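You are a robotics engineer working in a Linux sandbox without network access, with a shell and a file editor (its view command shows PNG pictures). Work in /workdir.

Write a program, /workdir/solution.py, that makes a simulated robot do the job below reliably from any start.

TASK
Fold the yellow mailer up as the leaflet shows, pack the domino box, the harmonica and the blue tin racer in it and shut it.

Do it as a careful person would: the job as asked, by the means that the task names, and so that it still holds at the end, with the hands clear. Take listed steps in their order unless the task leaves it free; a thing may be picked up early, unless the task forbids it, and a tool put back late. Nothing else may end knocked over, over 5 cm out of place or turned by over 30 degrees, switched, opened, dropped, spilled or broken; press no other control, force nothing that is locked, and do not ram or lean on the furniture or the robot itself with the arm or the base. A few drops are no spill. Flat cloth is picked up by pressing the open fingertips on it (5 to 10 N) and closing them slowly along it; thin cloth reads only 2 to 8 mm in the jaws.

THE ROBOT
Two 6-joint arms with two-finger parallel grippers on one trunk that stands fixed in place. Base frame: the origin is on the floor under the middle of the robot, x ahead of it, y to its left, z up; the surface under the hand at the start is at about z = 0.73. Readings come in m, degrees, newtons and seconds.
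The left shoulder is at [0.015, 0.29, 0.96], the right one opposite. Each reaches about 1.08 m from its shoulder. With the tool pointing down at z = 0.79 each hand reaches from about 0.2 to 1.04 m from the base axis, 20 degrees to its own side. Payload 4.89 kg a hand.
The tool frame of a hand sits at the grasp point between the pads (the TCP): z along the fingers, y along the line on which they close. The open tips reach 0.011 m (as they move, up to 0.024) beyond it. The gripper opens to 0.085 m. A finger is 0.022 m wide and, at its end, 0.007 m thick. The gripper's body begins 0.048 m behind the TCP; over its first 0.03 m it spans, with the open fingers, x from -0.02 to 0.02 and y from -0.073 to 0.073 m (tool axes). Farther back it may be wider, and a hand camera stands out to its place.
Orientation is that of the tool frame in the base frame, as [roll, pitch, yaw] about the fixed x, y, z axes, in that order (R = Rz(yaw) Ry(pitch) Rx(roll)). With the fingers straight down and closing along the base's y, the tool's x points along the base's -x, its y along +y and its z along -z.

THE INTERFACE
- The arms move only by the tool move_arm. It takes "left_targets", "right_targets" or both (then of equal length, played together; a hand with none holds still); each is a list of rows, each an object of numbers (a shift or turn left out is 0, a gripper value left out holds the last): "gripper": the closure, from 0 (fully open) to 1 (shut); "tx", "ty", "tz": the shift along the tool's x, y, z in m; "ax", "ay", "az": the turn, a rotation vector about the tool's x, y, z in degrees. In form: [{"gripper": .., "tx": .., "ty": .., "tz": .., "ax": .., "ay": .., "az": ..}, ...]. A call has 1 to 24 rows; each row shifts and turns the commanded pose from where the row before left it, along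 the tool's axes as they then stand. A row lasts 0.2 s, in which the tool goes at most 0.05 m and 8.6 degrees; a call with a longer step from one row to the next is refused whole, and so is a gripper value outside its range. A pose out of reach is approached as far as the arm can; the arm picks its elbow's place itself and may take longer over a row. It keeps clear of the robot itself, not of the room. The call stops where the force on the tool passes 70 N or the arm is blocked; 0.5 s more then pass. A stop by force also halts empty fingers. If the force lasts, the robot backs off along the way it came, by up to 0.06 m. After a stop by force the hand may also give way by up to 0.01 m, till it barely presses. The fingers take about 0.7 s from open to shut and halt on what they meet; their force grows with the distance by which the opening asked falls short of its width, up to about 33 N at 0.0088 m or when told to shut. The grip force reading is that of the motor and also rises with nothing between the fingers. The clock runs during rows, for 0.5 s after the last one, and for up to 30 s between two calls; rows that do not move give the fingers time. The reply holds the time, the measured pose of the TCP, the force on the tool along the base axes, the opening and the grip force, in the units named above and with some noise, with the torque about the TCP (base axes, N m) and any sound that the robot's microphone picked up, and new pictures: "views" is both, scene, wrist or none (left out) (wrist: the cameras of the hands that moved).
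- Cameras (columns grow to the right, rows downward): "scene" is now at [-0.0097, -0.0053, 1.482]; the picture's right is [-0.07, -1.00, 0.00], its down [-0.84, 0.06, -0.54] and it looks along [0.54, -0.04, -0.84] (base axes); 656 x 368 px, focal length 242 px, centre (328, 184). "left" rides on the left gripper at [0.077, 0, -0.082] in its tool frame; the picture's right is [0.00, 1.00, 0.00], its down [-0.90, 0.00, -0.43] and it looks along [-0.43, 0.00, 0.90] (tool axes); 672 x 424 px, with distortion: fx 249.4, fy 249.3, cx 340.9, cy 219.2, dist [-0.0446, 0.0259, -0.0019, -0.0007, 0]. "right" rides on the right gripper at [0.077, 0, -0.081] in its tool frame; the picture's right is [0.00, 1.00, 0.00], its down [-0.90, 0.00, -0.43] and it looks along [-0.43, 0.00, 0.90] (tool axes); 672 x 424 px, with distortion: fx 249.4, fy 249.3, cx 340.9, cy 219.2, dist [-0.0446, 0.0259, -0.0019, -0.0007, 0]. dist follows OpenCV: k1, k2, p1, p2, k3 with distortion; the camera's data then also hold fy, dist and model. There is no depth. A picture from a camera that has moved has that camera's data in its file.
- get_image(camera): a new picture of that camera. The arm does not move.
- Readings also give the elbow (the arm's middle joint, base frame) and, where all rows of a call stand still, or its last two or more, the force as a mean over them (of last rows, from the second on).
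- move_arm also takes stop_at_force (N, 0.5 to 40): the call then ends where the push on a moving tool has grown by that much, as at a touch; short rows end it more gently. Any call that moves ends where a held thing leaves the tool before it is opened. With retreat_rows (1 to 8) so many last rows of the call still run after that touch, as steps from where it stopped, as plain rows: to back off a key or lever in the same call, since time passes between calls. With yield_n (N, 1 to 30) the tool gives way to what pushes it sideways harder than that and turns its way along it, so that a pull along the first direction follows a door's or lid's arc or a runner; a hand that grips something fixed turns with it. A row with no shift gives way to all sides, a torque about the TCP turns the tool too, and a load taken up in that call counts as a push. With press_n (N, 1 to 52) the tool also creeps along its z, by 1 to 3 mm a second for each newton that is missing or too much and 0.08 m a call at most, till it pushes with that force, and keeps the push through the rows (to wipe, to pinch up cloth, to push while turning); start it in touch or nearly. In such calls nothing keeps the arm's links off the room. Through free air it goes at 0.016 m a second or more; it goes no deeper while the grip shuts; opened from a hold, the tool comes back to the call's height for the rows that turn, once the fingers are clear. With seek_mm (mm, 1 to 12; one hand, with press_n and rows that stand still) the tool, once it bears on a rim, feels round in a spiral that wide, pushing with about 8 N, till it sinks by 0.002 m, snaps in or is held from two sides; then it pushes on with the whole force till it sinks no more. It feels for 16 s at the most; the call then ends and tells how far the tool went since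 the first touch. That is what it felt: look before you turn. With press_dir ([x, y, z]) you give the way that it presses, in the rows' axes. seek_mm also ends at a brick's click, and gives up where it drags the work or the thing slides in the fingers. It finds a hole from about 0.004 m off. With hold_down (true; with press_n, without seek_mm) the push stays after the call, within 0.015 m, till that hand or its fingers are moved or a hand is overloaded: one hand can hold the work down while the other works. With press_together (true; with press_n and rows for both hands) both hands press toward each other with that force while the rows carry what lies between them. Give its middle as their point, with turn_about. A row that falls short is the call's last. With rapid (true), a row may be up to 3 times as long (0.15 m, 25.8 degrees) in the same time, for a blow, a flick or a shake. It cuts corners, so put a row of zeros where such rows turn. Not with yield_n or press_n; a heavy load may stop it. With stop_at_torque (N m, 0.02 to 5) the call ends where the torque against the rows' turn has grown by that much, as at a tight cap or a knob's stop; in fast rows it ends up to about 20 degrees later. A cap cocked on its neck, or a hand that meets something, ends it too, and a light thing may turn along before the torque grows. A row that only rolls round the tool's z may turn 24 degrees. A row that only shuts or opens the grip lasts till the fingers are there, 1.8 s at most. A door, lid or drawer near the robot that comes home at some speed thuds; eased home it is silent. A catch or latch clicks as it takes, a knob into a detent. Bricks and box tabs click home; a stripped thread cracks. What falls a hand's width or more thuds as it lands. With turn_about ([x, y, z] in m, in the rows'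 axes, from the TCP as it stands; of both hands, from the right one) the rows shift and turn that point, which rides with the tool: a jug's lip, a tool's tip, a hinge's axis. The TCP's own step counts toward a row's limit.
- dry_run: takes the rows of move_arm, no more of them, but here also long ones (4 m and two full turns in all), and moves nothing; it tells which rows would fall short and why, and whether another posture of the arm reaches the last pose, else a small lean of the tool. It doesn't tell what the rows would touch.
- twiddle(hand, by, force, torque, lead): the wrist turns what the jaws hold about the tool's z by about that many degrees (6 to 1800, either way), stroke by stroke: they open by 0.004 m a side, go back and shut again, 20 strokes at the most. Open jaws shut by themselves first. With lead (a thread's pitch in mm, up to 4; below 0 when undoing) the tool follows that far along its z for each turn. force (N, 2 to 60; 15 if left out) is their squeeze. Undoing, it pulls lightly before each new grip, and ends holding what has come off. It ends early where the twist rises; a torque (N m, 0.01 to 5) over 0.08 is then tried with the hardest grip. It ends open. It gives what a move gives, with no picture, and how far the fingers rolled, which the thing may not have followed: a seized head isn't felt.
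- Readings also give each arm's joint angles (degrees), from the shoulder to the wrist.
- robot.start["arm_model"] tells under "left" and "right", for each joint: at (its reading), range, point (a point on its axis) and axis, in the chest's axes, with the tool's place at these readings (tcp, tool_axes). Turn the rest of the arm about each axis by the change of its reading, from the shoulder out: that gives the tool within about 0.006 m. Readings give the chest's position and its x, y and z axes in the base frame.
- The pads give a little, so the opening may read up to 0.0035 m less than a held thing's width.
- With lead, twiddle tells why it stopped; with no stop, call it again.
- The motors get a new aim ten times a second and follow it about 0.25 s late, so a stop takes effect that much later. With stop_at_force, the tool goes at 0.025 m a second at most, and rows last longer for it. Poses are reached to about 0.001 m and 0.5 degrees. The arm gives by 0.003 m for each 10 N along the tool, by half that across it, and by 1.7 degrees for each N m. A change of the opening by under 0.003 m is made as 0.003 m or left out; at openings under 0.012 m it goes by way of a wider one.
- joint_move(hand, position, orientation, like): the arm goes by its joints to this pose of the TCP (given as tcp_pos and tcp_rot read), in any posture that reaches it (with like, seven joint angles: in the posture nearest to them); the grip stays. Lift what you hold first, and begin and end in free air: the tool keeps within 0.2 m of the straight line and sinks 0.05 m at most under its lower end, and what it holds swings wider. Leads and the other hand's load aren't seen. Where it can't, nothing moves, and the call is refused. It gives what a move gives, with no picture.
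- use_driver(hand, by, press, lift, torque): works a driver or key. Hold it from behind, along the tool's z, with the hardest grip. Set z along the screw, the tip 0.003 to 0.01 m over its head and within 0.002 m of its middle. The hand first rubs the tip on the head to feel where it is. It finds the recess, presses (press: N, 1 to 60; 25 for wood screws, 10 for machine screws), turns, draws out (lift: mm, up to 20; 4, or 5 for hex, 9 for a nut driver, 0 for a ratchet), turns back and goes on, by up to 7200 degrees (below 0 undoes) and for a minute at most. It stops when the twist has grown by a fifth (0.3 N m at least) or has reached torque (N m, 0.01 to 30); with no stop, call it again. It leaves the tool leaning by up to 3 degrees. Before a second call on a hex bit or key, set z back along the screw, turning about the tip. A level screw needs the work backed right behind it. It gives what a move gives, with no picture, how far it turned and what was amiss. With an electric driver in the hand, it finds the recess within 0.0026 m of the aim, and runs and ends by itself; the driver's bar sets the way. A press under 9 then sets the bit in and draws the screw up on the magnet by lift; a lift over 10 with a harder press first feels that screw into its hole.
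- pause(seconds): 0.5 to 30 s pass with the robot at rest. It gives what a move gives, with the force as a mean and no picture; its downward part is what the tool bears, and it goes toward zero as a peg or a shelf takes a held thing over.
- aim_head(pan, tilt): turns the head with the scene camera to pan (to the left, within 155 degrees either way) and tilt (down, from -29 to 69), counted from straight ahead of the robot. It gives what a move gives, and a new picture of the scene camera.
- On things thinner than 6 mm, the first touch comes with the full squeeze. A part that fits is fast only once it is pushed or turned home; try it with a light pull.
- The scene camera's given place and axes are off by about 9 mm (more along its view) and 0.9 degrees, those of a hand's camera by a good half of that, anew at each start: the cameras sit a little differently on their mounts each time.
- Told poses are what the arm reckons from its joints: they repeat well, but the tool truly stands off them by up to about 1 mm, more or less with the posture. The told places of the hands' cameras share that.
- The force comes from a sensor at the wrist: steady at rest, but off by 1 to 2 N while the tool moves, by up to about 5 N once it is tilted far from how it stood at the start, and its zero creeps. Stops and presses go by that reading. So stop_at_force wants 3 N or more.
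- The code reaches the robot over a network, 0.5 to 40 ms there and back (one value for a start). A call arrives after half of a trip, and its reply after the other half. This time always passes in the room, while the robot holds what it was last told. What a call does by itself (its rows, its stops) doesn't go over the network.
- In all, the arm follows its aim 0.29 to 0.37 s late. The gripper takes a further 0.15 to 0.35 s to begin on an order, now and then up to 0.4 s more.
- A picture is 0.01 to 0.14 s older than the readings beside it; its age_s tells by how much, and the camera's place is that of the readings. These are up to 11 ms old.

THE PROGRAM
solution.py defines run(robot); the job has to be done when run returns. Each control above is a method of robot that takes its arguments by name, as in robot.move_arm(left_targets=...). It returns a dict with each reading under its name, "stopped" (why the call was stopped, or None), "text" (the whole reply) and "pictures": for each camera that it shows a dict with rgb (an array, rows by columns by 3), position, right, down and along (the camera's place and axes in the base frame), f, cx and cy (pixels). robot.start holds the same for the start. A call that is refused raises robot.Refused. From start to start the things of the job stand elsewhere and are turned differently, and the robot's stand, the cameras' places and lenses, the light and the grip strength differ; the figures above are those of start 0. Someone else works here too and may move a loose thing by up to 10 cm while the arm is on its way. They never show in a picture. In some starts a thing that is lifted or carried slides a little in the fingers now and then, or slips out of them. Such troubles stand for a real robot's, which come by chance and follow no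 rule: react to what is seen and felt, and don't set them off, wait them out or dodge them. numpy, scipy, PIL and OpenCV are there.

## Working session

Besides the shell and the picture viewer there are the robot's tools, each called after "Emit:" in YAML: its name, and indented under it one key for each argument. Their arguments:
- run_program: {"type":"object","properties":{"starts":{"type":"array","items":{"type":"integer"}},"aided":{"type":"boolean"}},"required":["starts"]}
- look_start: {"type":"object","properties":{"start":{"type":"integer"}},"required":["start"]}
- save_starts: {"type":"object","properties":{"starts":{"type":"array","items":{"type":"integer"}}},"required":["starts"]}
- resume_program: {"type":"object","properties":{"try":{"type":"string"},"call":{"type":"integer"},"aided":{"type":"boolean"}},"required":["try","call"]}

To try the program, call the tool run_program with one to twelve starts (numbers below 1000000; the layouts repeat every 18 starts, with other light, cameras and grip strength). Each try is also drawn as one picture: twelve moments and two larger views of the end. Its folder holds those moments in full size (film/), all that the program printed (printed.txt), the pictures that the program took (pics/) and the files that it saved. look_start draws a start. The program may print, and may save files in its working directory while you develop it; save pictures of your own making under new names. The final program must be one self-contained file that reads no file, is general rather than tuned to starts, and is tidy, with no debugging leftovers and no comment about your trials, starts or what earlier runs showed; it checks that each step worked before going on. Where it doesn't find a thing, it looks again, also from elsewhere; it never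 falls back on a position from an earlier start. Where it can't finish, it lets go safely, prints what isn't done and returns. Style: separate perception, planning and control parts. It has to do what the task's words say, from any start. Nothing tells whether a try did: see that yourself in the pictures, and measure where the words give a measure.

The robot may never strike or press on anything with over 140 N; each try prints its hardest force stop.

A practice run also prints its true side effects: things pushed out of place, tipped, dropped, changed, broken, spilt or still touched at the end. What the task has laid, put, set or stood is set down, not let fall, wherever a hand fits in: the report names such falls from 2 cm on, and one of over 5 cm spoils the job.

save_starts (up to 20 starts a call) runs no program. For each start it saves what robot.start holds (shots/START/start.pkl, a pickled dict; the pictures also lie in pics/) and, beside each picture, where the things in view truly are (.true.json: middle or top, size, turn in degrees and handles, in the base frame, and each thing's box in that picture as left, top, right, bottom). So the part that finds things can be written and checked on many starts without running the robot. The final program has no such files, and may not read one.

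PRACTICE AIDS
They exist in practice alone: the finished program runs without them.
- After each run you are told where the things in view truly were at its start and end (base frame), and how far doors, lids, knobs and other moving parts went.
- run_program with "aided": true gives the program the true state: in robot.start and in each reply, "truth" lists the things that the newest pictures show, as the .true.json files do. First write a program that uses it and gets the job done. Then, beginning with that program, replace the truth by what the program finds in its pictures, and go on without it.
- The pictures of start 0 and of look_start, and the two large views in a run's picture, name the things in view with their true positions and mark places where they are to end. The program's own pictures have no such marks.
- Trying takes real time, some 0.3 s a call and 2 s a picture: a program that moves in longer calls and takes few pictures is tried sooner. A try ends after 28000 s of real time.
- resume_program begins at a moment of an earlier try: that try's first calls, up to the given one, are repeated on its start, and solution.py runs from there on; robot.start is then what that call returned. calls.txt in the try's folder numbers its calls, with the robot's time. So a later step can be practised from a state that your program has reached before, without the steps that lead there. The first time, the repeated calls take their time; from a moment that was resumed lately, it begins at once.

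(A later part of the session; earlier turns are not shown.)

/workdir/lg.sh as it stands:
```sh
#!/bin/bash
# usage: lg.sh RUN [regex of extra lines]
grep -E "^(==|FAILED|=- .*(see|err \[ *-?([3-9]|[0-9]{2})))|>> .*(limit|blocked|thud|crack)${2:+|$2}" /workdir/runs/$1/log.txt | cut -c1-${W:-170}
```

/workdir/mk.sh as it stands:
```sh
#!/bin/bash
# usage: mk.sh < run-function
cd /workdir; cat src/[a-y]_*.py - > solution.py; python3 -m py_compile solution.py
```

```bash
cd /workdir; ./lg.sh 046_start17 'lock_side|bear|click'
```

```text
== step 6 the left side wall #161
#179 bear       387 l [106.2   0.5 106.2] e [0.5 0.5 3.2] 0.4 F [ 2. -2.  7.] w2.8/20 tab 105.1,139.3  inn-=6 out-=88
#187 lock_side  404 l [ 97.6 -23.4  18.4] e [-0.4  1.6  1.4] 0.6 F [-1.  3.  2.] w18.4/3 tab 85.8,6.0  inn-=127 top-=42
#190 lock_side  408 l [ 99.4 -24.3  17.8] e [-0.6  0.7  0.8] 0.4 F [-3.  1.  1.] w17.7/2 tab 87.3,5.5  top-=44
#191 lock_side  410 l [102.7 -24.3  17.2] e [2.7 0.7 0.2] 0.5 F [9. 3. 1.] w9.9/12 tab 95.8,3.5  inn-=122 top-=57
   >> move_arm heard: click, click
#192 bear       413 l [103.  -23.6   9.2] e [ 0.4  4.9 12.2] 1.1 F [ 2. -2. 38.] w9.7/12 tab 96.5,0.7  inn-=98 top-=82
#193 bear       414 l [102.9 -23.3   7.9] e [ 0.2  5.2 16.9] 1.5 F [ 2. -4. 52.] w9.9/11 tab 96.6,-0.1  inn-=92 top-=89
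#194 bear       415 l [102.9 -23.3   7.8] e [ 0.3  5.2 18.4] 1.6 F [-0. -2. 56.] w9.9/12 tab 96.6,-0.2  
#195 lock_side  417 l [103.  -23.2   8.2] e [0.1 0.1 0.4] 1.6 F [-4. -5.  3.] w9.9/11 tab 96.6,-0.2  
#196 lock_side  419 l [103.  -22.8   8.9] e [0.1 0.5 1. ] 1.8 F [ 1. -0.  2.] w14.7/0 tab 95.4,-0.1  
#197 bear       420 l [102.7 -23.2   8. ] e [ 0.1  5.3 11. ] 1.5 F [-0.  4. 33.] w14.7/0 tab 96.6,-0.3  
#198 bear       422 l [102.4 -23.1   7.6] e [-0.3  5.4 16.6] 1.6 F [-1. -0. 53.] w15.2/0 tab 96.6,-0.6  inn-=88 top-=92
#199 lock_side  424 l [102.9 -23.4  11.6] e [ 0.5 -0.3 -0.1] 0.4 F [ 0. -0. -1.] w14.7/0 tab 95.4,-0.4  
#200 lock_side  425 l [102.8 -22.9  12. ] e [0.4 0.2 0.4] 0.3 F [ 0. -1. -1.] w49.9/0 tab 95.3,-0.4  
#201 lock_side  427 l [102.7 -22.8 111.9] e [0.3 0.3 0.3] 0.2 F [ 0. -0.  0.] w49.9/0 tab 95.3,-0.4  
== #207 wall_is_locked at 414,143,-94 moved 4.2 err [ 0.2 -0.8] 0.1 bare 1 cpu 0.3 front=90/88 back=87/88 out-=89/90 top-=87/91 inn-=90/88
== step 7 the right side wall #207
#225 bear       471 r [105.6  -0.5 104.9] e [-0.1 -0.5  1.9] 0.5 F [ 2. -1.  4.] w3.2/19 tab 104.5,139.3  out+=88 inn+=6
#233 lock_side  487 r [ 96.4 -22.6  19.4] e [-1.6  2.4  2.4] 0.6 F [-4.  4.  4.] w18.9/3 tab 85.4,6.3  top+=40 inn+=128
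#236 lock_side  491 r [ 99.3 -24.2  18. ] e [-0.7  0.8  1. ] 0.3 F [-4.  1.  3.] w17.9/1 tab 88.0,5.4  top+=44
#237 lock_side  493 r [102.  -24.4  16.8] e [ 2.   0.6 -0.2] 0.6 F [5. 2. 4.] w9.7/10 tab 95.9,3.5  top+=57 inn+=122
   >> move_arm heard: click, click
#238 bear       496 r [102.3 -24.2   9.8] e [ 0.3  4.3 12.8] 0.8 F [ 2.  4. 34.] w9.2/10 tab 96.5,0.6  top+=82 inn+=98
#239 bear       497 r [102.2 -23.4   8.4] e [ 0.1  5.1 17.4] 1.3 F [ 6. -0. 50.] w9.2/10 tab 96.6,-0.2  top+=90 inn+=91
#240 bear       498 r [102.1 -23.3   8.2] e [ 0.   5.2 19.4] 1.4 F [ 8. -3. 57.] w9.2/10 tab 96.4,-0.4  
#241 lock_side  500 r [102.2 -23.3   8.6] e [0.1 0.  0.4] 1.5 F [ 1. -2.  6.] w9.7/10 tab 96.6,-0.4  
#242 lock_side  501 r [101.8 -24.3   9.7] e [-0.2 -1.   1.6] 0.4 F [-2. -5.  7.] w14.7/0 tab 95.4,-0.3  
#243 bear       503 r [100.8 -23.6   8.3] e [-1.3  4.9 11.3] 1.2 F [ 1.  6. 31.] w14.7/0 tab 96.6,-0.5  
#244 bear       504 r [100.3 -23.4   7.9] e [-1.7  5.1 16.9] 1.5 F [ 3.  2. 45.] w14.7/0 tab 96.5,-0.6  
#245 bear       505 r [100.2 -23.3   7.8] e [-1.8  5.2 18.7] 1.7 F [ 2. -1. 51.] w14.7/0 tab 96.6,-0.8  
#246 lock_side  507 r [100.9 -24.3  11.3] e [ 0.7 -1.  -0.5] 0.3 F [-0.  0. -0.] w14.7/0 tab 95.3,-0.5  
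#247 lock_side  509 r [101.  -24.3  11.5] e [ 0.8 -1.1 -0.3] 0.3 F [-0.  1. -0.] w49.9/0 tab 95.3,-0.5  
#248 lock_side  511 r [ 99.9 -23.2 111. ] e [-0.2  0.1 -0.8] 0.3 F [-0.  0.  0.] w49.9/0 tab 95.3,-0.5  
== #254 wall_is_locked at 413,141,-94 moved 2.3 err [-0.1 -0.2] 0.2 bare 0 cpu 0.3 front=91/89 back=89/89 out+=89/90 top+=97/92 inn+=90/88
```

```bash
cd /workdir; echo "run=dev()" | ./mk.sh
```

```text
(no output)
```

Emit:
run_program:
  starts: [52,41,37,51]
  aided: true

```text
start 52: the program ran to its end; ended at 106 s after 74 calls; force stops 0; side effects: none; picture: runs/047_start52/film.png
truly, at the start (base frame, m): yellow mailer middle [0.69, 0.215, 0.731], turned -130.0 degrees; domino box middle [0.478, -0.085, 0.748], turned -144.0 degrees; yellow mailer inside top [0.694, 0.212, 0.733], turned -130.0 degrees; harmonica middle [0.572, -0.226, 0.748], turned -143.0 degrees; blue tin racer middle [0.528, -0.16, 0.748], turned -153.0 degrees; posting board middle [0.516, -0.143, 0.734], turned -147.0 degrees; yellow mailer front wall middle [0.618, 0.275, 0.731], turned to 0.0 degrees (shut 90.0, open 0.0); yellow mailer left front ear middle [0.701, 0.372, 0.731], turned to -0.0 degrees (shut 90.0, open 0.0); yellow mailer right front ear middle [0.538, 0.176, 0.731], turned to -0.0 degrees (shut 90.0, open 0.0); yellow mailer left outer wall middle [0.777, 0.32, 0.731], turned to 0.0 degrees (shut 90.0, open 0.0); yellow mailer right outer wall middle [0.604, 0.11, 0.731], turned to 0.0 degrees (shut 90.0, open 0.0); yellow mailer left wall top middle [0.8, 0.347, 0.731], turned to 0.0 degrees (shut 90.0, open 0.0); yellow mailer right inner wall middle [0.558, 0.056, 0.731], turned to 0.0 degrees (shut 90.0, open 0.0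); yellow mailer right wall top middle [0.581, 0.083, 0.731], turned to 0.0 degrees (shut 90.0, open 0.0); yellow mailer left inner wall middle [0.823, 0.374, 0.731], turned to 0.0 degrees (shut 90.0, open 0.0); yellow mailer back wall middle [0.763, 0.155, 0.731], turned to -0.0 degrees (shut 90.0, open 0.0)
truly, at the end (base frame, m): yellow mailer middle [0.69, 0.215, 0.732], turned -130.0 degrees; domino box middle [0.478, -0.085, 0.748], turned -144.0 degrees; yellow mailer inside top [0.693, 0.213, 0.733], turned -130.0 degrees; harmonica middle [0.572, -0.226, 0.748], turned -143.0 degrees; blue tin racer middle [0.528, -0.16, 0.748], turned -153.0 degrees; yellow mailer right wall top middle [0.58, 0.083, 0.732], turned to -0.0 degrees (shut 90.0, open 0.0); yellow mailer left wall top middle [0.799, 0.348, 0.732], turned to -0.0 degrees (shut 90.0, open 0.0); yellow mailer right inner wall middle [0.558, 0.056, 0.732], turned to -0.0 degrees (shut 90.0, open 0.0); yellow mailer left inner wall middle [0.822, 0.375, 0.732], turned to -0.0 degrees (shut 90.0, open 0.0); yellow mailer right outer wall middle [0.603, 0.11, 0.732], turned to 0.0 degrees (shut 90.0, open 0.0); yellow mailer left outer wall middle [0.777, 0.32, 0.732], turned to 0.0 degrees (shut 90.0, open 0.0); yellow mailer right front ear middle [0.553, 0.169, 0.763], turned to -33.6 degrees (shut 90.0, open 0.0); yellow mailer left front ear middle [0.709, 0.359, 0.763], turned to -33.6 degrees (shut 90.0, open 0.0); yellow mailer right back ear middle [0.68, 0.058, 0.732], turned to 0.0 degrees (shut 90.0, open 0.0); yellow mailer left back ear middle [0.843, 0.254, 0.732], turned to 0.0 degrees (shut 90.0, open 0.0); yellow mailer right lid wing middle [0.76, 0.006, 0.732], turned to -0.0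 degrees (shut 90.0, open 0.0)
truly, parts that move: yellow mailer front wall turns from 90 (shut) to 0 (open) degrees: 0 at the start, 0 to 158.9 on the way, 90.6 at the end; yellow mailer left front ear turns from 90 (shut) to 0 (open) degrees: -0 at the start, -70.1 to -0 on the way, -33.6 at the end; yellow mailer right front ear turns from 90 (shut) to 0 (open) degrees: -0 at the start, -70.1 to -0 on the way, -33.6 at the end; yellow mailer left outer wall turns from 90 (shut) to 0 (open) degrees: 0 at the start, 0 to 0 on the way, 0 at the end; yellow mailer right outer wall turns from 90 (shut) to 0 (open) degrees: 0 at the start, 0 to 0 on the way, 0 at the end; yellow mailer left wall top turns from 90 (shut) to 0 (open) degrees: 0 at the start, 0 to 0 on the way, -0 at the end; yellow mailer right inner wall turns from 90 (shut) to 0 (open) degrees: 0 at the start, 0 to 0 on the way, -0 at the end; yellow mailer right wall top turns from 90 (shut) to 0 (open) degrees: 0 at the start, 0 to 0 on the way, -0 at the end
lifting the lid: there is no place within reach to work on the mailer
lifting the lid: there is no place within reach to work on the mailer
lifting the lid: there is no place within reach to work on the mailer
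lifting the lid: there is no place within reach to work on the mailer
lifting the lid: there is no place within reach to work on the mailer
lifting the lid: there is no place within reach to work on the mailer
Not done: lifting the lid, the back wall, the right ears, the left ears, the left side wall, the right side wall, packing the harmonica, packing the racer, packing the domino box, the right wing, the left wing, the tuck flap, shutting the lid

start 41: the program ran to its end; ended at 1030 s after 550 calls; force stops 0; side effects: none; picture: runs/047_start41/film.png
truly, at the start (base frame, m): yellow mailer middle [0.409, 0.246, 0.731], turned -53.0 degrees; domino box middle [0.51, -0.055, 0.748], turned -177.0 degrees; yellow mailer inside top [0.412, 0.249, 0.733], turned -53.0 degrees; harmonica middle [0.511, -0.225, 0.748], turned -176.0 degrees; blue tin racer middle [0.51, -0.145, 0.748], turned 174.0 degrees; yellow mailer right lid wing middle [0.628, 0.266, 0.731], turned to 0.0 degrees (shut 90.0, open 0.0); yellow mailer right back ear middle [0.559, 0.2, 0.731], turned to 0.0 degrees (shut 90.0, open 0.0); yellow mailer lid middle [0.558, 0.358, 0.731], turned to -0.0 degrees (shut 90.0, open 0.0); yellow mailer back wall middle [0.484, 0.303, 0.731], turned to -0.0 degrees (shut 90.0, open 0.0); yellow mailer tuck flap middle [0.629, 0.412, 0.731], turned to -0.0 degrees (shut 90.0, open 0.0); mailer leaflet middle [0.879, 0.246, 0.863], turned -82.0 degrees; posting board middle [0.51, -0.125, 0.734], turned -180.0 degrees; yellow mailer right outer wall middle [0.49, 0.137, 0.731], turned to 0.0 degrees (shut 90.0, open 0.0); yellow mailer right wall top middle [0.512, 0.109, 0.731], turned to 0.0 degrees (shut 90.0, open 0.0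); yellow mailer right inner wall middle [0.533, 0.081, 0.731], turned to 0.0 degrees (shut 90.0, open 0.0); yellow mailer left lid wing middle [0.488, 0.452, 0.731], turned to 0.0 degrees (shut 90.0, open 0.0)
truly, at the end (base frame, m): yellow mailer middle [0.467, 0.262, 0.731], turned -74.0 degrees; domino box middle [0.47, 0.264, 0.743], turned -165.0 degrees; yellow mailer inside top [0.47, 0.263, 0.733], turned -74.0 degrees; harmonica middle [0.452, 0.317, 0.743], turned -163.0 degrees; blue tin racer middle [0.485, 0.211, 0.743], turned -163.0 degrees; yellow mailer left lid wing middle [0.529, 0.376, 0.854], turned to 87.0 degrees (shut 90.0, open 0.0); yellow mailer right lid wing middle [0.579, 0.196, 0.855], turned to 87.0 degrees (shut 90.0, open 0.0); yellow mailer left wall top middle [0.44, 0.358, 0.797], turned to 89.5 degrees (shut 90.0, open 0.0); yellow mailer right wall top middle [0.493, 0.165, 0.797], turned to 87.8 degrees (shut 90.0, open 0.0); yellow mailer left back ear middle [0.472, 0.367, 0.762], turned to 89.6 degrees (shut 90.0, open 0.0); yellow mailer left outer wall middle [0.439, 0.361, 0.764], turned to 89.6 degrees (shut 90.0, open 0.0); yellow mailer right back ear middle [0.526, 0.174, 0.762], turned to 89.6 degrees (shut 90.0, open 0.0); yellow mailer right outer wall middle [0.494, 0.162, 0.764], turned to 89.6 degrees (shut 90.0, open 0.0); yellow mailer left inner wall middle [0.441, 0.354, 0.765], turned to 89.9 degrees (shut 90.0, open 0.0); yellow mailer right inner wall middle [0.492, 0.169, 0.765], turned to 91.5 degrees (shut 90.0, open 0.0); yellow mailer left front ear middle [0.407, 0.349, 0.763], turned to 89.5 degrees (shut 90.0, open 0.0)
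truly, parts that move: yellow mailer right lid wing turns from 90 (shut) to 0 (open) degrees: 0 at the start, -3.5 to 147.3 on the way, 87 at the end; yellow mailer right back ear turns from 90 (shut) to 0 (open) degrees: 0 at the start, -73 to 154.5 on the way, 89.6 at the end; yellow mailer lid turns from 90 (shut) to 0 (open) degrees: -0 at the start, -82.9 to 5.6 on the way, -50 at the end; yellow mailer back wall turns from 90 (shut) to 0 (open) degrees: -0 at the start, -0.1 to 159.5 on the way, 90.9 at the end; yellow mailer tuck flap turns from 90 (shut) to 0 (open) degrees: -0 at the start, -31.1 to 107.9 on the way, 63.7 at the end; yellow mailer right outer wall turns from 90 (shut) to 0 (open) degrees: 0 at the start, -0.8 to 90.5 on the way, 89.6 at the end; yellow mailer right wall top turns from 90 (shut) to 0 (open) degrees: 0 at the start, -3.2 to 91.7 on the way, 87.8 at the end; yellow mailer right inner wall turns from 90 (shut) to 0 (open) degrees: 0 at the start, 0 to 138.6 on the way, 91.5 at the end
packing the harmonica: a finger came down on something
Not done: the tuck flap, shutting the lid

start 37: the program ran to its end; ended at 883 s after 465 calls; force stops 0; side effects: none; picture: runs/047_start37/film.png
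truly, at the start (base frame, m): yellow mailer middle [0.379, 0.093, 0.731], turned -67.0 degrees; domino box middle [0.343, -0.237, 0.748], turned -109.0 degrees; yellow mailer inside top [0.382, 0.095, 0.733], turned -67.0 degrees; harmonica middle [0.501, -0.3, 0.748], turned -108.0 degrees; blue tin racer middle [0.427, -0.27, 0.748], turned -118.0 degrees; yellow mailer right lid wing middle [0.597, 0.061, 0.731], turned to 0.0 degrees (shut 90.0, open 0.0); yellow mailer lid middle [0.55, 0.168, 0.731], turned to -0.0 degrees (shut 90.0, open 0.0); yellow mailer right back ear middle [0.514, 0.013, 0.731], turned to 0.0 degrees (shut 90.0, open 0.0); yellow mailer back wall middle [0.465, 0.131, 0.731], turned to -0.0 degrees (shut 90.0, open 0.0); yellow mailer tuck flap middle [0.631, 0.203, 0.731], turned to -0.0 degrees (shut 90.0, open 0.0); yellow mailer right outer wall middle [0.433, -0.031, 0.731], turned to 0.0 degrees (shut 90.0, open 0.0); yellow mailer right wall top middle [0.447, -0.064, 0.731], turned to 0.0 degrees (shut 90.0, open 0.0); yellow mailer left lid wing middle [0.504, 0.275, 0.731], turned to 0.0 degrees (shut 90.0, open 0.0); yellow mailer right inner wall middle [0.461, -0.097, 0.731], turned to 0.0 degrees (shut 90.0, open 0.0); yellow mailer left back ear middle [0.413, 0.247, 0.731], turned to 0.0 degrees (shut 90.0, open 0.0); posting board middle [0.408, -0.263, 0.734], turned -112.0 degrees
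truly, at the end (base frame, m): yellow mailer left wall top middle [0.434, 0.229, 0.797], turned to 88.9 degrees (shut 90.0, open 0.0); yellow mailer right wall top middle [0.443, 0.029, 0.797], turned to 89.2 degrees (shut 90.0, open 0.0); yellow mailer left lid wing middle [0.435, 0.222, 0.771], turned to 89.1 degrees (shut 90.0, open 0.0); yellow mailer left outer wall middle [0.434, 0.233, 0.764], turned to 89.6 degrees (shut 90.0, open 0.0); yellow mailer right lid wing middle [0.443, 0.037, 0.771], turned to 89.1 degrees (shut 90.0, open 0.0); yellow mailer right outer wall middle [0.444, 0.026, 0.764], turned to 89.6 degrees (shut 90.0, open 0.0); yellow mailer left inner wall middle [0.434, 0.226, 0.765], turned to 90.5 degrees (shut 90.0, open 0.0); yellow mailer right inner wall middle [0.443, 0.033, 0.765], turned to 90.2 degrees (shut 90.0, open 0.0); yellow mailer lid middle [0.439, 0.129, 0.795], turned to 90.6 degrees (shut 90.0, open 0.0); yellow mailer back wall middle [0.5, 0.132, 0.764], turned to 91.0 degrees (shut 90.0, open 0.0); yellow mailer tuck flap middle [0.38, 0.127, 0.764], turned to 89.1 degrees (shut 90.0, open 0.0); yellow mailer front wall middle [0.377, 0.126, 0.764], turned to 89.3 degrees (shut 90.0, open 0.0); posting board middle [0.408, -0.263, 0.734], turned -112.0 degrees; mailer leaflet middle [0.877, -0.059, 0.863], turned -94.0 degrees; buggy body middle [0.55, 0.711, 0.746], turned -90.0 degrees
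truly, parts that move: yellow mailer right lid wing turns from 90 (shut) to 0 (open) degrees: 0 at the start, -3.6 to 147 on the way, 89.1 at the end; yellow mailer lid turns from 90 (shut) to 0 (open) degrees: -0 at the start, -81.9 to 90.6 on the way, 90.6 at the end; yellow mailer right back ear turns from 90 (shut) to 0 (open) degrees: 0 at the start, -72.3 to 153.4 on the way, 89.6 at the end; yellow mailer back wall turns from 90 (shut) to 0 (open) degrees: -0 at the start, -0.1 to 159.3 on the way, 91 at the end; yellow mailer tuck flap turns from 90 (shut) to 0 (open) degrees: -0 at the start, -31.8 to 107.6 on the way, 89.1 at the end; yellow mailer right outer wall turns from 90 (shut) to 0 (open) degrees: 0 at the start, -1.1 to 90.5 on the way, 89.6 at the end; yellow mailer right wall top turns from 90 (shut) to 0 (open) degrees: 0 at the start, -3.5 to 91.5 on the way, 89.2 at the end; yellow mailer left lid wing turns from 90 (shut) to 0 (open) degrees: 0 at the start, 0 to 147 on the way, 89.1 at the end
The mailer is folded, packed and shut.

start 51: the program ran to its end; ended at 1142 s after 618 calls; force stops 0; side effects: none; picture: runs/047_start51/film.png
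truly, at the start (base frame, m): yellow mailer middle [0.346, 0.202, 0.731], turned -74.0 degrees; domino box middle [0.497, -0.097, 0.748], turned 111.0 degrees; yellow mailer inside top [0.35, 0.203, 0.733], turned -74.0 degrees; harmonica middle [0.335, -0.149, 0.748], turned 112.0 degrees; blue tin racer middle [0.411, -0.125, 0.748], turned 102.0 degrees; yellow mailer left lid wing middle [0.495, 0.364, 0.731], turned to 0.0 degrees (shut 90.0, open 0.0); yellow mailer tuck flap middle [0.611, 0.276, 0.731], turned to -0.0 degrees (shut 90.0, open 0.0); yellow mailer lid middle [0.526, 0.252, 0.731], turned to -0.0 degrees (shut 90.0, open 0.0); yellow mailer left back ear middle [0.401, 0.35, 0.731], turned to 0.0 degrees (shut 90.0, open 0.0); yellow mailer back wall middle [0.437, 0.227, 0.731], turned to -0.0 degrees (shut 90.0, open 0.0); mailer leaflet middle [0.834, 0.18, 0.863], turned -103.0 degrees; yellow mailer right lid wing middle [0.558, 0.141, 0.731], turned to 0.0 degrees (shut 90.0, open 0.0); posting board middle [0.43, -0.118, 0.734], turned 108.0 degrees; yellow mailer left outer wall middle [0.31, 0.333, 0.731], turned to 0.0 degrees (shut 90.0, open 0.0); yellow mailer left wall top middle [0.3, 0.368, 0.731], turned to 0.0 degrees (shut 90.0, open 0.0); yellow mailer left inner wall middle [0.29, 0.402, 0.731], turned to 0.0 degrees (shut 90.0, open 0.0)
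truly, at the end (base frame, m): yellow mailer middle [0.455, 0.248, 0.731], turned -78.0 degrees; domino box middle [0.459, 0.252, 0.743], turned 12.0 degrees; yellow mailer inside top [0.459, 0.249, 0.733], turned -78.0 degrees; harmonica middle [0.446, 0.307, 0.743], turned 13.0 degrees; blue tin racer middle [0.472, 0.197, 0.743], turned 12.0 degrees; yellow mailer left lid wing middle [0.523, 0.358, 0.855], turned to 86.9 degrees (shut 90.0, open 0.0); yellow mailer right lid wing middle [0.562, 0.176, 0.855], turned to 86.9 degrees (shut 90.0, open 0.0); yellow mailer left wall top middle [0.434, 0.346, 0.797], turned to 89.4 degrees (shut 90.0, open 0.0); yellow mailer right wall top middle [0.476, 0.15, 0.797], turned to 89.1 degrees (shut 90.0, open 0.0); yellow mailer left back ear middle [0.466, 0.353, 0.762], turned to 89.6 degrees (shut 90.0, open 0.0); yellow mailer left outer wall middle [0.433, 0.349, 0.764], turned to 89.6 degrees (shut 90.0, open 0.0); yellow mailer right back ear middle [0.509, 0.157, 0.762], turned to 89.6 degrees (shut 90.0, open 0.0); yellow mailer right outer wall middle [0.477, 0.147, 0.764], turned to 89.6 degrees (shut 90.0, open 0.0); yellow mailer left inner wall middle [0.434, 0.342, 0.765], turned to 90.0 degrees (shut 90.0, open 0.0); yellow mailer right inner wall middle [0.475, 0.154, 0.765], turned to 90.3 degrees (shut 90.0, open 0.0); yellow mailer left front ear middle [0.4, 0.338, 0.763], turned to 89.5 degrees (shut 90.0, open 0.0)
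truly, parts that move: yellow mailer left lid wing turns from 90 (shut) to 0 (open) degrees: 0 at the start, 0 to 147.1 on the way, 86.9 at the end; yellow mailer tuck flap turns from 90 (shut) to 0 (open) degrees: -0 at the start, -31.2 to 107.4 on the way, 63.3 at the end; yellow mailer lid turns from 90 (shut) to 0 (open) degrees: -0 at the start, -81.7 to 5.9 on the way, -48.7 at the end; yellow mailer left back ear turns from 90 (shut) to 0 (open) degrees: 0 at the start, -71 to 152.5 on the way, 89.6 at the end; yellow mailer back wall turns from 90 (shut) to 0 (open) degrees: -0 at the start, -0.1 to 158.9 on the way, 90.8 at the end; yellow mailer right lid wing turns from 90 (shut) to 0 (open) degrees: 0 at the start, -3.3 to 147.1 on the way, 86.9 at the end; yellow mailer left outer wall turns from 90 (shut) to 0 (open) degrees: 0 at the start, 0 to 90.4 on the way, 89.6 at the end; yellow mailer left wall top turns from 90 (shut) to 0 (open) degrees: 0 at the start, -2.8 to 91.9 on the way, 89.4 at the end
the right ears: the right hand fell short
the right ears: the left hand was stopped: stopped in row 1 (left hand): the arm was blocked (arm near the other arm); the commanded pose is now the measured one
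the right ears: the left hand fell short
the right ears: the right hand fell short
the right ears: the right hand fell short
the right ears: the right hand fell short
Not done: the tuck flap, shutting the lid
```

```bash
cd /workdir; echo 52; W=150 ./lg.sh 047_start52 | head -8; echo 41; W=150 ./lg.sh 047_start41 | grep -vE '^== step|see ' ; echo 37;  W=150 ./lg.sh 047_start37 | grep -vE '^== step'
```

```text
52
== step 0 finding the blank #0
=- #15 see domin scene r200 [368.5  26.    8. ] -12 s0.82 err [ 1.6 -1.2]
=- #15 see racer scene r200 [403.8 105.8   8. ] -26 s0.67 err [12.9 -3.2]
=- #15 see harmo scene r200 [419.3 179.6   8. ] -8 s0.44 err [ 5.6 -9.2]
== step 1 the front wall #15
== #44 front_is_up at 690,215,-130 moved 1.0 err [ 0.6 -0. ] -0.4 bare 0 cpu 0.3 front=92/91
== step 2 lifting the lid #44
FAILED #44 lifting the lid there is no place within reach to work on the mailer
41
== #41 front_is_up at 409,245,-53 moved 0.6 err [-1.  -0.5] -0.1 bare 0 cpu 0.2 front=93/91
== #76 lid_is_lifted at 411,247,-53 moved 0.8 err [-0.4  0.3] -0.4 bare 0 cpu 0.3 back=73/71 lid=-1/1 flap=4/6
== #97 back_is_up at 411,247,-52 moved 1.1 err [-0.6  0.3] 0.2 bare 0 cpu 0.3 back=88/88 lid=-43/-42 flap=3/5
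== #109 settle at 434,296,-72 moved 1.1 err [-0.7  0.1] -0.0 bare 12 cpu 0.1 
== #129 ears_are_in at 434,296,-72 moved 0.3 err [-0.6  0.1] -0.0 bare 0 cpu 0.3 ear+-=90/90 front=87/86 back=82/82 ear++=90/91
== #151 ears_are_in at 434,296,-72 moved 0.7 err [-0.9  0.3] -0.0 bare 0 cpu 0.3 ear--=90/90 front=86/84 back=80/80 ear-+=90/90
== #197 wall_is_locked at 433,299,-71 moved 3.4 err [-0.3  0.2] 0.3 bare 0 cpu 0.3 front=90/88 back=88/88 out-=89/90 top-=88/92 inn-=90/88
== #241 wall_is_locked at 433,298,-71 moved 0.5 err [ 0.6 -0.4] -0.6 bare 0 cpu 0.3 front=91/89 back=90/89 out+=89/90 top+=96/90 inn+=90/89
FAILED #252 packing the harmonica a finger came down on something
== #370 wing at 433,299,-71 moved 1.0 err [-0.1 -0.3] -0.0 bare 0 cpu 0.2 lid=-44/-44
== #382 settle at 465,247,-71 moved 1.0 err [ 0.2 -1. ] -0.2 bare 0 cpu 0.1 
== #402 wing_is_in at 466,244,-70 moved 3.8 err [ 0.  -1.5] 0.2 bare 0 cpu 0.2 lid=-39/-40 win+=90/87
== #405 wing at 466,244,-70 moved 0.2 err [ 0.1 -1.5] 0.2 bare 1 cpu 0.2 lid=-39/-40
== #425 wing_is_in at 466,245,-70 moved 0.9 err [-0.3 -0.7] 0.2 bare 0 cpu 0.2 lid=-38/-40 win-=88/87
== #445 tuck_is_in at 466,249,-71 moved 5.1 err [-0. -1.] 0.2 bare 3 cpu 0.3 lid=-42/-44 flap=6/57
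== #466 tuck_is_in at 467,252,-72 moved 2.8 err [-0.7 -0.6] -0.1 bare 2 cpu 0.3 lid=-48/-50 flap=8/62
== #487 tuck_is_in at 467,254,-73 moved 2.7 err [-0.7 -1. ] -0.4 bare 2 cpu 0.3 lid=-48/-50 flap=7/63
== #508 tuck_is_in at 467,256,-73 moved 2.4 err [-0.4 -1.2] 0.1 bare 1 cpu 0.3 lid=-48/-50 flap=7/64
== #529 tuck_is_in at 467,259,-74 moved 2.3 err [-0.6 -0.2] -0.4 bare 1 cpu 0.3 lid=-48/-50 flap=7/64
== #550 tuck_is_in at 467,261,-74 moved 3.0 err [-0.7 -0.3] 0.2 bare 1 cpu 0.3 lid=-48/-50 flap=7/64
37
=- #15 see domin scene r200 none
=- #15 see domin scene r480 [ 290.2 -164.7    8. ] -41 s0.85 err [ 1.3 -0.6]
=- #15 see racer scene r200 [ 352. -102.    8.] -49 s0.78 err [ 1.4 -2.6]
=- #15 see harmo scene r200 [406.3 -41.5   8. ] -45 s0.67 err [-3.8 -1.2]
== #41 front_is_up at 378,93,-67 moved 0.6 err [ 0.3 -0.2] -0.3 bare 0 cpu 0.2 front=92/90
== #74 lid_is_lifted at 380,95,-67 moved 0.9 err [0.2 0.2] 0.7 bare 0 cpu 0.3 back=73/71 lid=-0/1 flap=2/5
== #97 back_is_up at 379,95,-66 moved 2.1 err [ 0.  -0.2] 0.1 bare 0 cpu 0.3 back=88/88 lid=-41/-42 flap=1/4
== #109 settle at 397,115,-61 moved 1.2 err [0.  0.1] 0.2 bare 12 cpu 0.1 
== #129 ears_are_in at 397,115,-61 moved 0.4 err [ 0.1 -0. ] 0.2 bare 0 cpu 0.3 ear+-=90/91 front=86/85 back=82/82 ear++=90/90
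== #141 settle at 436,122,-86 moved 1.5 err [-0.1  0.3] 0.2 bare 16 cpu 0.1 
== #162 ears_are_in at 436,122,-86 moved 1.2 err [-0.1  0.4] 0.2 bare 0 cpu 0.2 ear--=90/90 front=88/86 back=81/81 ear-+=90/91
== #212 wall_is_locked at 437,123,-87 moved 3.1 err [0.5 0.3] -0.1 bare 0 cpu 0.3 front=90/88 back=88/88 out-=90/90 top-=89/90 inn-=90/89
== #260 wall_is_locked at 437,123,-87 moved 1.0 err [ 0.9 -0.3] 0.1 bare 0 cpu 0.4 front=91/89 back=89/89 out+=89/90 top+=97/90 inn+=90/89
=- #265 see harmo right r140 [428.6  41.9   8. ] -21 s0.81 err [2.9 0.9]
=- #268 see harmo right r40 [428.6  40.9   8. ] -21 s0.80 err [ 3.2 -0. ]
=- #284 see harmo right r90 [-49.2  -2.2   2.2] -89 s0.93 err [7.4 3.2]
=- #288 see harmo right r90 [-50.2  -2.1   2.2] -89 s0.94 err [7.4 2.2]
=- #303 see harmo right r90 [-49.2  -2.3   2.2] -87 s0.92 err [7.9 3.1]
=- #307 see harmo right r90 [-49.2  -2.3   2.2] -87 s0.93 err [7.9 3.1]
=- #324 see harmo right r90 [-51.2  -1.9   2.2] -89 s0.94 err [6.3 2. ]
=- #329 see racer right r140 [393.3 -35.8   8. ] -31 s0.69 err [ 1.4 -0.4]
=- #332 see racer right r40 [394.2 -36.9   8. ] -31 s0.78 err [ 2.7 -0.8]
=- #348 see racer right r90 [52.3  2.9  2.2] 89 s0.76 err [ 1.3 -0.8]
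=- #353 see domin right r140 [ 354.4 -116.1    8. ] -21 s0.89 err [0. 0.]
=- #356 see domin right r40 [ 355.4 -116.2    8. ] -21 s0.91 err [0.9 0.3]
=- #372 see domin right r90 [-1.8  3.1  2.2] -90 s0.92 err [0.5 0.9]
== #377 wing at 437,124,-87 moved 0.8 err [-0.3  0.5] -0.3 bare 0 cpu 0.2 lid=-42/-44
== #397 wing_is_in at 437,121,-86 moved 2.1 err [-0.1 -0.5] 0.5 bare 1 cpu 0.3 lid=-36/-40 win+=103/87
== #400 wing at 437,121,-86 moved 0.0 err [-0.1 -0.5] 0.5 bare 1 cpu 0.2 lid=-36/-40 win+=103/87
== #420 wing_is_in at 437,124,-86 moved 2.3 err [-0.3 -0.1] 0.5 bare 0 cpu 0.3 lid=-36/-40 win+=103/87 win-=89/87
== #440 tuck_is_in at 438,127,-87 moved 3.7 err [-0.3  0.6] 0.2 bare 1 cpu 0.2 lid=-40/-43 flap=58/57 win+=103/87
== #465 is_shut at 436,129,-87 moved 3.3 err [0.2 3.2] 0.4 bare 1 cpu 0.2 lid=90/91 flap=90/89 win+=90/89 win-=90/89
```

```bash
cd /workdir; sed -n '/== step 4/,/== step 5/p' runs/047_start51/log.txt | grep -E -B1 'FAILED|^==' | cut -c1-170 | grep -v '^--'; sed -n '/== step 13/,$p' runs/047_start51/log.txt | grep tuck_is | head -3 | cut -c1-150;  sed -n '/== step 8/,/== step 9/p' runs/047_start41/log.txt | grep -E 'see|pick|FAILED' | cut -c1-150
```

```text
== step 4 the right ears #98
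#106 tow        218 r [-41.6 -75.6 103.7] e [0. 0. 0.] 0.0 F [-0. -0. -0.] w40.0/0   
FAILED #106 the right ears the right hand fell short
#112 park       224 l [260.2  10.1 184.6] e [0. 0. 0.] 0.0 F [-0.  1.  0.] w0.0/17  stopped in row 1 (left hand): the arm was blocked (arm near the other  
FAILED #112 the right ears the left hand was stopped: stopped in row 1 (left hand): the arm was blocked (arm near the other arm); the commanded pose is now the measured o
#119 park       231 l [260.   10.2 184.7] e [0. 0. 0.] 0.0 F [-0.  1.  0.] w0.0/16   
FAILED #119 the right ears the left hand fell short
#126 park       241 r [184.4  39.5 187.2] e [-0.6 -0.5  2.2] 0.2 F [-0. -0. -0.] w0.0/11   ear-+=-37
== #129 ears_are_in at 336,240,-114 moved 100.0 err [0.5 0.6] 0.2 bare 3 cpu 2.6 ear+-=25/-33 front=92/90 back=81/82
#140 park       267 r [185.3  40.  184.1] e [ 0.3 -0.  -0.9] 0.2 F [-1. -0. -1.] w0.0/17   
== #143 settle at 366,278,-120 moved 1.4 err [0.8 0.6] 0.7 bare 0 cpu 0.1 ear+-=25/-33
#151 push_ear   281 r [ 194.7 -106.4   67.6] e [0. 0. 0.] 0.0 F [2. 1. 0.] w0.0/17   
FAILED #151 the right ears the right hand fell short
#157 park       295 r [185.   39.8 184.7] e [ 0.  -0.2 -0.3] 0.1 F [ 0. -1. -0.] w0.0/17   
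== #160 ears_are_in at 366,278,-120 moved 0.9 err [0.9 0.2] 0.7 bare 1 cpu 0.3 ear+-=-35/-33 front=92/90 back=81/82
#169 park       314 r [184.9  40.1 184.7] e [-0.1  0.1 -0.3] 0.2 F [ 0. -0.  0.] w0.0/18   
== #172 settle at 383,283,-120 moved 0.3 err [0.3 0.6] 0.7 bare 4 cpu 0.1 
#180 push_ear   329 r [ 194.6 -114.2   59.5] e [0. 0. 0.] 0.0 F [ 1.  1. -0.] w0.0/16   
FAILED #180 the right ears the right hand fell short
#186 park       342 r [183.9  40.5 185.6] e [-1.1  0.5  0.6] 0.5 F [-0.  0. -0.] w0.0/17   
== #189 ears_are_in at 383,283,-120 moved 0.8 err [0.5 0.7] 0.7 bare 1 cpu 0.3 front=92/90 back=80/81
#197 push_ear   357 r [ 194.4 -115.4   59.9] e [0. 0. 0.] 0.0 F [1. 1. 0.] w0.0/17   
FAILED #197 the right ears the right hand fell short
#203 park       370 r [184.4  40.2 184. ] e [-0.6  0.2 -1. ] 0.1 F [ 0. -0. -0.] w0.0/17   
== #206 ears_are_in at 383,283,-120 moved 0.7 err [0.5 0.8] 0.7 bare 1 cpu 0.3 front=92/90 back=80/81
#215 park       391 r [184.7  40.5 184.4] e [-0.3  0.5 -0.6] 0.1 F [-0. -0.  0.] w0.0/17   
== #218 settle at 472,343,-95 moved 0.4 err [0.5 0.1] -0.2 bare 0 cpu 0.1 
#235 park       441 r [185.1  40.3 183.9] e [ 0.1  0.3 -1.1] 0.4 F [-2.  1.  0.] w0.0/17   
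== #238 ears_are_in at 472,343,-95 moved 0.8 err [1.  0.8] -0.2 bare 0 cpu 0.3 ear+-=90/91 front=88/86 back=81/81 ear++=90/90
== step 5 the left ears #238
== #512 tuck_is_in at 454,241,-77 moved 5.6 err [ 1.1 -0. ] 0.8 bare 6 cpu 0.3 lid=-38/-42 flap=5/57
== #533 tuck_is_in at 454,243,-77 moved 1.7 err [ 0.6 -0.2] -0.0 bare 3 cpu 0.3 lid=-45/-49 flap=6/61
== #553 tuck_is_in at 454,244,-77 moved 1.7 err [ 1.  -0.6] 0.2 bare 4 cpu 0.3 lid=-45/-49 flap=7/63
=- #246 see harmo right r140 [522.7 -91.9   8. ] 75 s0.81 err [-1.9  2.1]
=- #249 see harmo right r40 [521.1 -93.5   8. ] 77 s0.84 err [0.1 1. ]
#251 pick       507 r [521.  -92.6  83.6] e [-0.1  0.9 -0.1] 0.3 F [ 1. -0.  0.] w54.4/0   
#252 pick       510 r [521.1 -93.8  25. ] e [0. 0. 0.] 0.0 F [-1.  0.  0.] w54.4/0  stopped in row 14 (right hand): the force on the tool changed by a
FAILED #252 packing the harmonica a finger came down on something
=- #260 see harmo right r140 [495.2 -79.8   8. ] 77 s0.76 err [1.4 1. ]
=- #263 see harmo right r40 [495.9 -77.9   8. ] 75 s0.84 err [-0.6  1.2]
#265 pick       525 r [495.6 -77.3  83.6] e [-0.3  0.6 -0.1] 0.4 F [-1. -1. -0.] w54.4/0   
#266 pick       529 r [495.6 -76.9  13.8] e [-0.3  1.   0.1] 0.4 F [1. 0. 2.] w54.4/0   
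#267 pick       531 r [494.9 -75.9  17.1] e [-0.9  2.   3.4] 0.5 F [-1.  1. 10.] w28.1/36   
#268 pick       532 r [495.8 -77.8 109.1] e [-0.   0.2  0.4] 0.4 F [ 0.  0. -0.] w28.1/36   
=- #279 see harmo right r90 [-50.9  -4.1   2.2] -88 s0.93 err [5.2 2.8]
=- #283 see harmo right r90 [-50.9  -4.1   2.2] -88 s0.93 err [5.2 2.8]
#285 pick       555 r [-40.5   4.1  78.6] e [-0.1  0.4 -0.4] 0.2 F [ 0. -0.  1.] w42.2/0   
#286 pick       558 r [-50.4   3.4   9.6] e [-0.  -0.  -0.2] 0.2 F [-0. -0.  1.] w42.2/0   
#287 pick       560 r [-50.4   3.5   9.9] e [-0.1  0.1  0.1] 0.2 F [-0. -0.  1.] w29.6/36   
#288 pick       562 r [-36.7   4.4 104. ] e [0.2 0.6 0.2] 0.2 F [-0.  0. -1.] w29.6/36   
=- #298 see harmo right r90 [-49.7  -3.4   2.2] -88 s0.93 err [5.2 2.8]
=- #302 see harmo right r90 [-50.6  -3.1   2.2] -86 s0.93 err [4.9 1.9]
#304 pick       581 r [-42.8   4.2  78.6] e [ 0.4  0.4 -0.3] 0.4 F [ 0. -1.  1.] w42.5/0   
#305 pick       584 r [-50.    4.3  11.6] e [0.4 0.9 2.3] 0.3 F [1. 0. 4.] w42.5/0   
#306 pick       586 r [-50.1   3.5   9.6] e [0.3 0.1 0.3] 0.3 F [-0.  0.  0.] w28.9/35   
#307 pick       588 r [-39.6   4.4 103.2] e [ 1.   0.4 -0.6] 0.3 F [-0.  0. -2.] w28.5/35   
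=- #317 see harmo right r90 [-50.9  -3.7   2.2] -89 s0.94 err [4.8 1.9]
```

```bash
cd /workdir; cat tmp/arms.py; echo ------; cat tmp/arms2.py | head -50; echo ------; cat tmp/t4.py; grep -h '>>' runs/047_start51/log.txt | sed 's/row [0-9]*/row N/' | cut -c1-150 | sort | uniq -c
```

```text
import sys; sys.path.insert(0,'/workdir')
import glob,inspect
src=''.join(open(f).read() for f in sorted(glob.glob('/workdir/src/[a-x]_*.py'))); src=src.replace("raise Failed('the holding","Failed('the holding"); exec(src)
np.set_printoptions(precision=1,suppress=True,linewidth=200)
NAMES=['upper','elbow','fore','w1','w2','w3','grip','fing','cam']; RAD=np.array([55,58,42,42,42,42,42,14,25])
def body(arm,P,T):
    m=vec(1,-arm,1); x,z=T[...,0]*m,T[...,2]*m; P=P*m; C=P-266*z; w=C-SHOULDER; away=np.hypot(w[...,0],w[...,1])
    h=np.arctan2(w[...,1],w[...,0])+np.arcsin(np.minimum(133/away,1)); a=np.stack([np.sin(h),-np.cos(h),0*h],-1)
    l=np.cross(a,z); bend=np.linalg.norm(l,axis=-1); l=l/bend[...,None]; W1=C-133*a-100*l; d=W1-SHOULDER; s=np.linalg.norm(d,axis=-1,keepdims=True); e=d/s
    n=np.cross(a,e); n*=np.sign(n[...,2:3]+1e-9) ; al=(425**2-392**2+s**2)/(2*s); E=SHOULDER+e*al+n*np.sqrt(np.maximum(425**2-al**2,0)); S=SHOULDER+0*E
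    seg=[(S+138*a,E+138*a),(E-10*a,E+150*a),(E+7*a,W1+7*a),(W1-15*a,W1+133*a),(W1+133*a-15*l,C),(C-15*z,C+100*z),(C+100*z,C+190*z),(C+190*z,P),(P-106*z+50*x,P-106*z+80*x)]
    return np.stack([np.stack(p,-2) for p in seg],-3)*m, s[...,0], away, bend, (x*l).sum(-1), w[...,0]
def gaps(A,B):
    t=np.linspace(0,1,7)[:,None]; pa=A[...,None,0,:]*(1-t)+A[...,None,1,:]*t   # ...,9,7,3
    b0=B[...,None,None,:,0,:]; d=B[...,None,None,:,1,:]-b0; r=pa[...,None,:]-b0
    k=np.clip((r*d).sum(-1)/(d*d).sum(-1),0,1); return np.linalg.norm(r-k[...,None]*d,axis=-1).min(-2)-RAD[:,None]-RAD
def pose(pos,rot):
    R=Rotation.from_euler('xyz',rot,degrees=True).as_matrix(); return np.array(pos)*1000+R[:,2]*24,R
class Fake(Rig):
    def __init__(s,frame):
        s.frame=frame; s.aims={}; s.rec=[]; s.reply={k+q:v for k in HANDS.values() for q,v in (('_contact_force',[0,0,0]),('_gripper_width',.003))}; s.tares={}
        for arm in HANDS: h=s.pair(arm)[0]; s.aims[h.name]=h.to_base(*PARK)[:2]
    def measured(s,n): return s.aims[n]
    def lags(s,n): return False
    def wait(s,t): pass
    def play(s,name,steps,**o):
        f=sys._getframe(2)
        while f.f_code.co_name in('go','fly','grip','follow','bear','insist','pinch'): f=f.f_back
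        for p,R,_ in steps: s.aims[name]=p,R; s.rec.append((f'{f.f_code.co_name}:{f.f_lineno}',*s.aims['left'],*s.aims['right']))
def force(h):
    l=sys._getframe(1).f_locals
    if 'flap' in l: return l['flap'].out*l['force']
    if 'wanted' in l: return l['wanted']
    return vec(0,0,50 if 'force' in l else 0)
Hand.force=force
def record(stage,side,frame):
    j=Job.__new__(Job); j.rig=Fake(frame); j.angles={'back':90,'lid':-43}; j.locate=lambda *a,**k:None; j.settle=lambda n:j.rig.pair(side)
    getattr(j,stage)() if isinstance(stage,str) else getattr(j,stage[0])(side)
    return [np.array(x) for x in zip(*j.rig.rec)]
def report(stage,side,frame):
    tags,lp,lR,rp,rR=record(stage,side,frame); L=body(-1,lp,lR); Rr=body(1,rp,rR); g=gaps(L[0],Rr[0]); i=np.unravel_index(g.argmin(),g.shape)
    out={'gap':(g[i],f'{tags[i[0]]} {NAMES[i[1]]}/{NAMES[i[2]]}')}
    for nm,k,sg in (('minspan',1,1),('maxspan',1,-1),('away',2,1),('bend',3,1),('roll',4,-1),('x',5,1)):
        v=np.stack([L[k],Rr[k]])*sg; a,i=np.unravel_index(v.argmin(),v.shape); out[nm]=(v[a,i],f'{tags[i]} {"lr"[a]}')
    return out
if __name__=='__main__':
    A=body(-1,*pose([0.4354, 0.2226, 0.817],[179.6, 20.5, 86.2])); B=body(1,*pose([0.5162, 0.0432, 0.8811],[-154.4, 40.7, 149.1]))
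    print(A[0][2],B[0][2]); g=gaps(A[0],B[0]); print(g)
    print(body(1,*pose([0.241, -0.043, 0.8327],[138.2, -9.4, 169.5]))[1:])
    for st in STAGES:
        for side in STAGES[st].sides[:1]: print(st,side,{k:(round(float(v),2),t) for k,(v,t) in report(st,side,Frame(452,103,-93)).items()})
------
from arms import *
rng=np.random.default_rng(0)
def accepted(st,side,fr):
    P=Places.__new__(Places); P.frame=fr; m=np.zeros((1,3)); S=STAGES[st]
    return (P.reached(m,side,side,S.work+[PARK],0)&P.reached(m,-side,side,S.hold+[backed(p,110) for p in S.hold]+[OTHER_PARK],0))[0]
for st in STAGES:
    if len(sys.argv)>1 and str(st).strip("('").split("'")[0] not in sys.argv[1:]: continue
    for side in STAGES[st].sides:
        if not isinstance(st,str) and side<0 or isinstance(st,str) and side<0: continue
        worst={}; n=t=0
        while n<120:
            fr=Frame(rng.uniform(330,600),rng.uniform(-220,220),rng.uniform(-120,-60)); t+=1
            if not accepted(st,side,fr): continue
            n+=1
            for k,(v,tag) in report(st,side,fr).items(): worst.setdefault(k,[]).append((v,tag,fr))
        print(st,side,'accepted %.2f'%(n/t))
        for k,lim in dict(gap=15,minspan=165,maxspan=-814,away=150,bend=.2,roll=-.995).items():
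            w=sorted(worst[k],key=lambda x:x[0]); v,tag,fr=w[0]
            if v<lim or k=='gap': print('   ',k,'%.2f'%v,tag,fr.origin[:2],'%.0f'%fr.yaw,'bad',sum(x[0]<lim for x in w),{x[1] for x in w if x[0]<lim})
------
from off import *
tiles=[]
for i in range(18):
    s=pickle.load(open(f'shots/{i}/start.pkl','rb')); m=zm(); vs=[View(c,s['pictures'][c],m[c]) for c in m]
    f=find_blank(vs[0]); f=fit(vs,f,{},cameras=tuple(m))[0]; room=Room(vs[0],f); t=time.time()
    im=cv2.remap(vs[0].rgb,vs[0].project(table_map(vs[0],vs[0].green)[1]).astype(np.float32),None,1)[:,:,::-1].astype(np.uint8).copy()
    im[room.space==0]=im[room.space==0]//2+np.uint8([0,0,120]); im[(room.support>0)&(room.support<6)]=(255,0,255)
    out=[]; names=list(STAGES)
    for k,n in enumerate(names):
        P=Places(f,room); sd=P.side_for(STAGES[n])
        if sd is None:
            mv=P.best([STAGES[x] for x in names[k:]])
            if mv is None: out.append(f'{n} NONE'); continue
            f=f.moved(*mv); sd=Places(f,room).side_for(STAGES[n]); out.append(f'{n}:{mv}->({f.origin[0]:.0f},{f.origin[1]:.0f},{f.yaw:.0f})')
            q=(f.to_base([(u,v,0) for u,v in STAGES[n].outline])-room.corner)[:,1::-1]/4
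            for p in q: cv2.circle(im,tuple(np.int32(p)),2,[(255,0,0),(255,255,0),(255,255,255),(0,0,0),(0,255,0)][k%5],-1)
        out.append('%+d'%sd)
    print(i,*out,'%.1fs'%(time.time()-t)); tiles.append(im[::-1,::-1][20:,40:350])
cv2.imwrite('tmp/a.png',np.vstack([np.hstack(tiles[k:k+6]) for k in (0,6,12)]))
      2    >> move_arm heard: click, click
      1    >> move_arm left hand out of reach, approached as far as the arm can: row N (row 1: the arm would meet the other arm; short by 0.031 m and 0.0 degr
      1    >> move_arm left hand out of reach, approached as far as the arm can: row N (row 1: the arm would meet the other arm; short by 0.04 m and 0.0 degre
      1    >> move_arm right hand out of reach, approached as far as the arm can: row N (row 1: the arm would meet the other arm; short by 0.013 m and 0.0 deg
      2    >> move_arm right hand out of reach, approached as far as the arm can: row N (row 1: the arm would meet the other arm; short by 0.015 m and 0.0 deg
      1    >> move_arm right hand out of reach, approached as far as the arm can: row N (row 2: the arm would meet the other arm; short by 0.004 m and 0.0 deg
      2    >> move_arm right hand out of reach, approached as far as the arm can: row N (row 6: the arm would meet the robot's body; short by 0.007 m and 2.0 
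      1    >> move_arm right hand out of reach, approached as far as the arm can: row N (row 6: the arm would meet the robot's body; short by 0.019 m and 4.0 
      3    >> move_arm stopped in row N (left hand): the held thing left the tool
      3    >> move_arm stopped in row N (right hand): the force on the tool changed by as much as was asked; the commanded pose now lies on the row's line, as
      1    >> move_arm stopped in row N (right hand): the held thing left the tool
      1    >> move_arm the left upper arm leant on something, up to 5 N
      1    >> move_arm the left upper arm leant on something, up to 7 N
```

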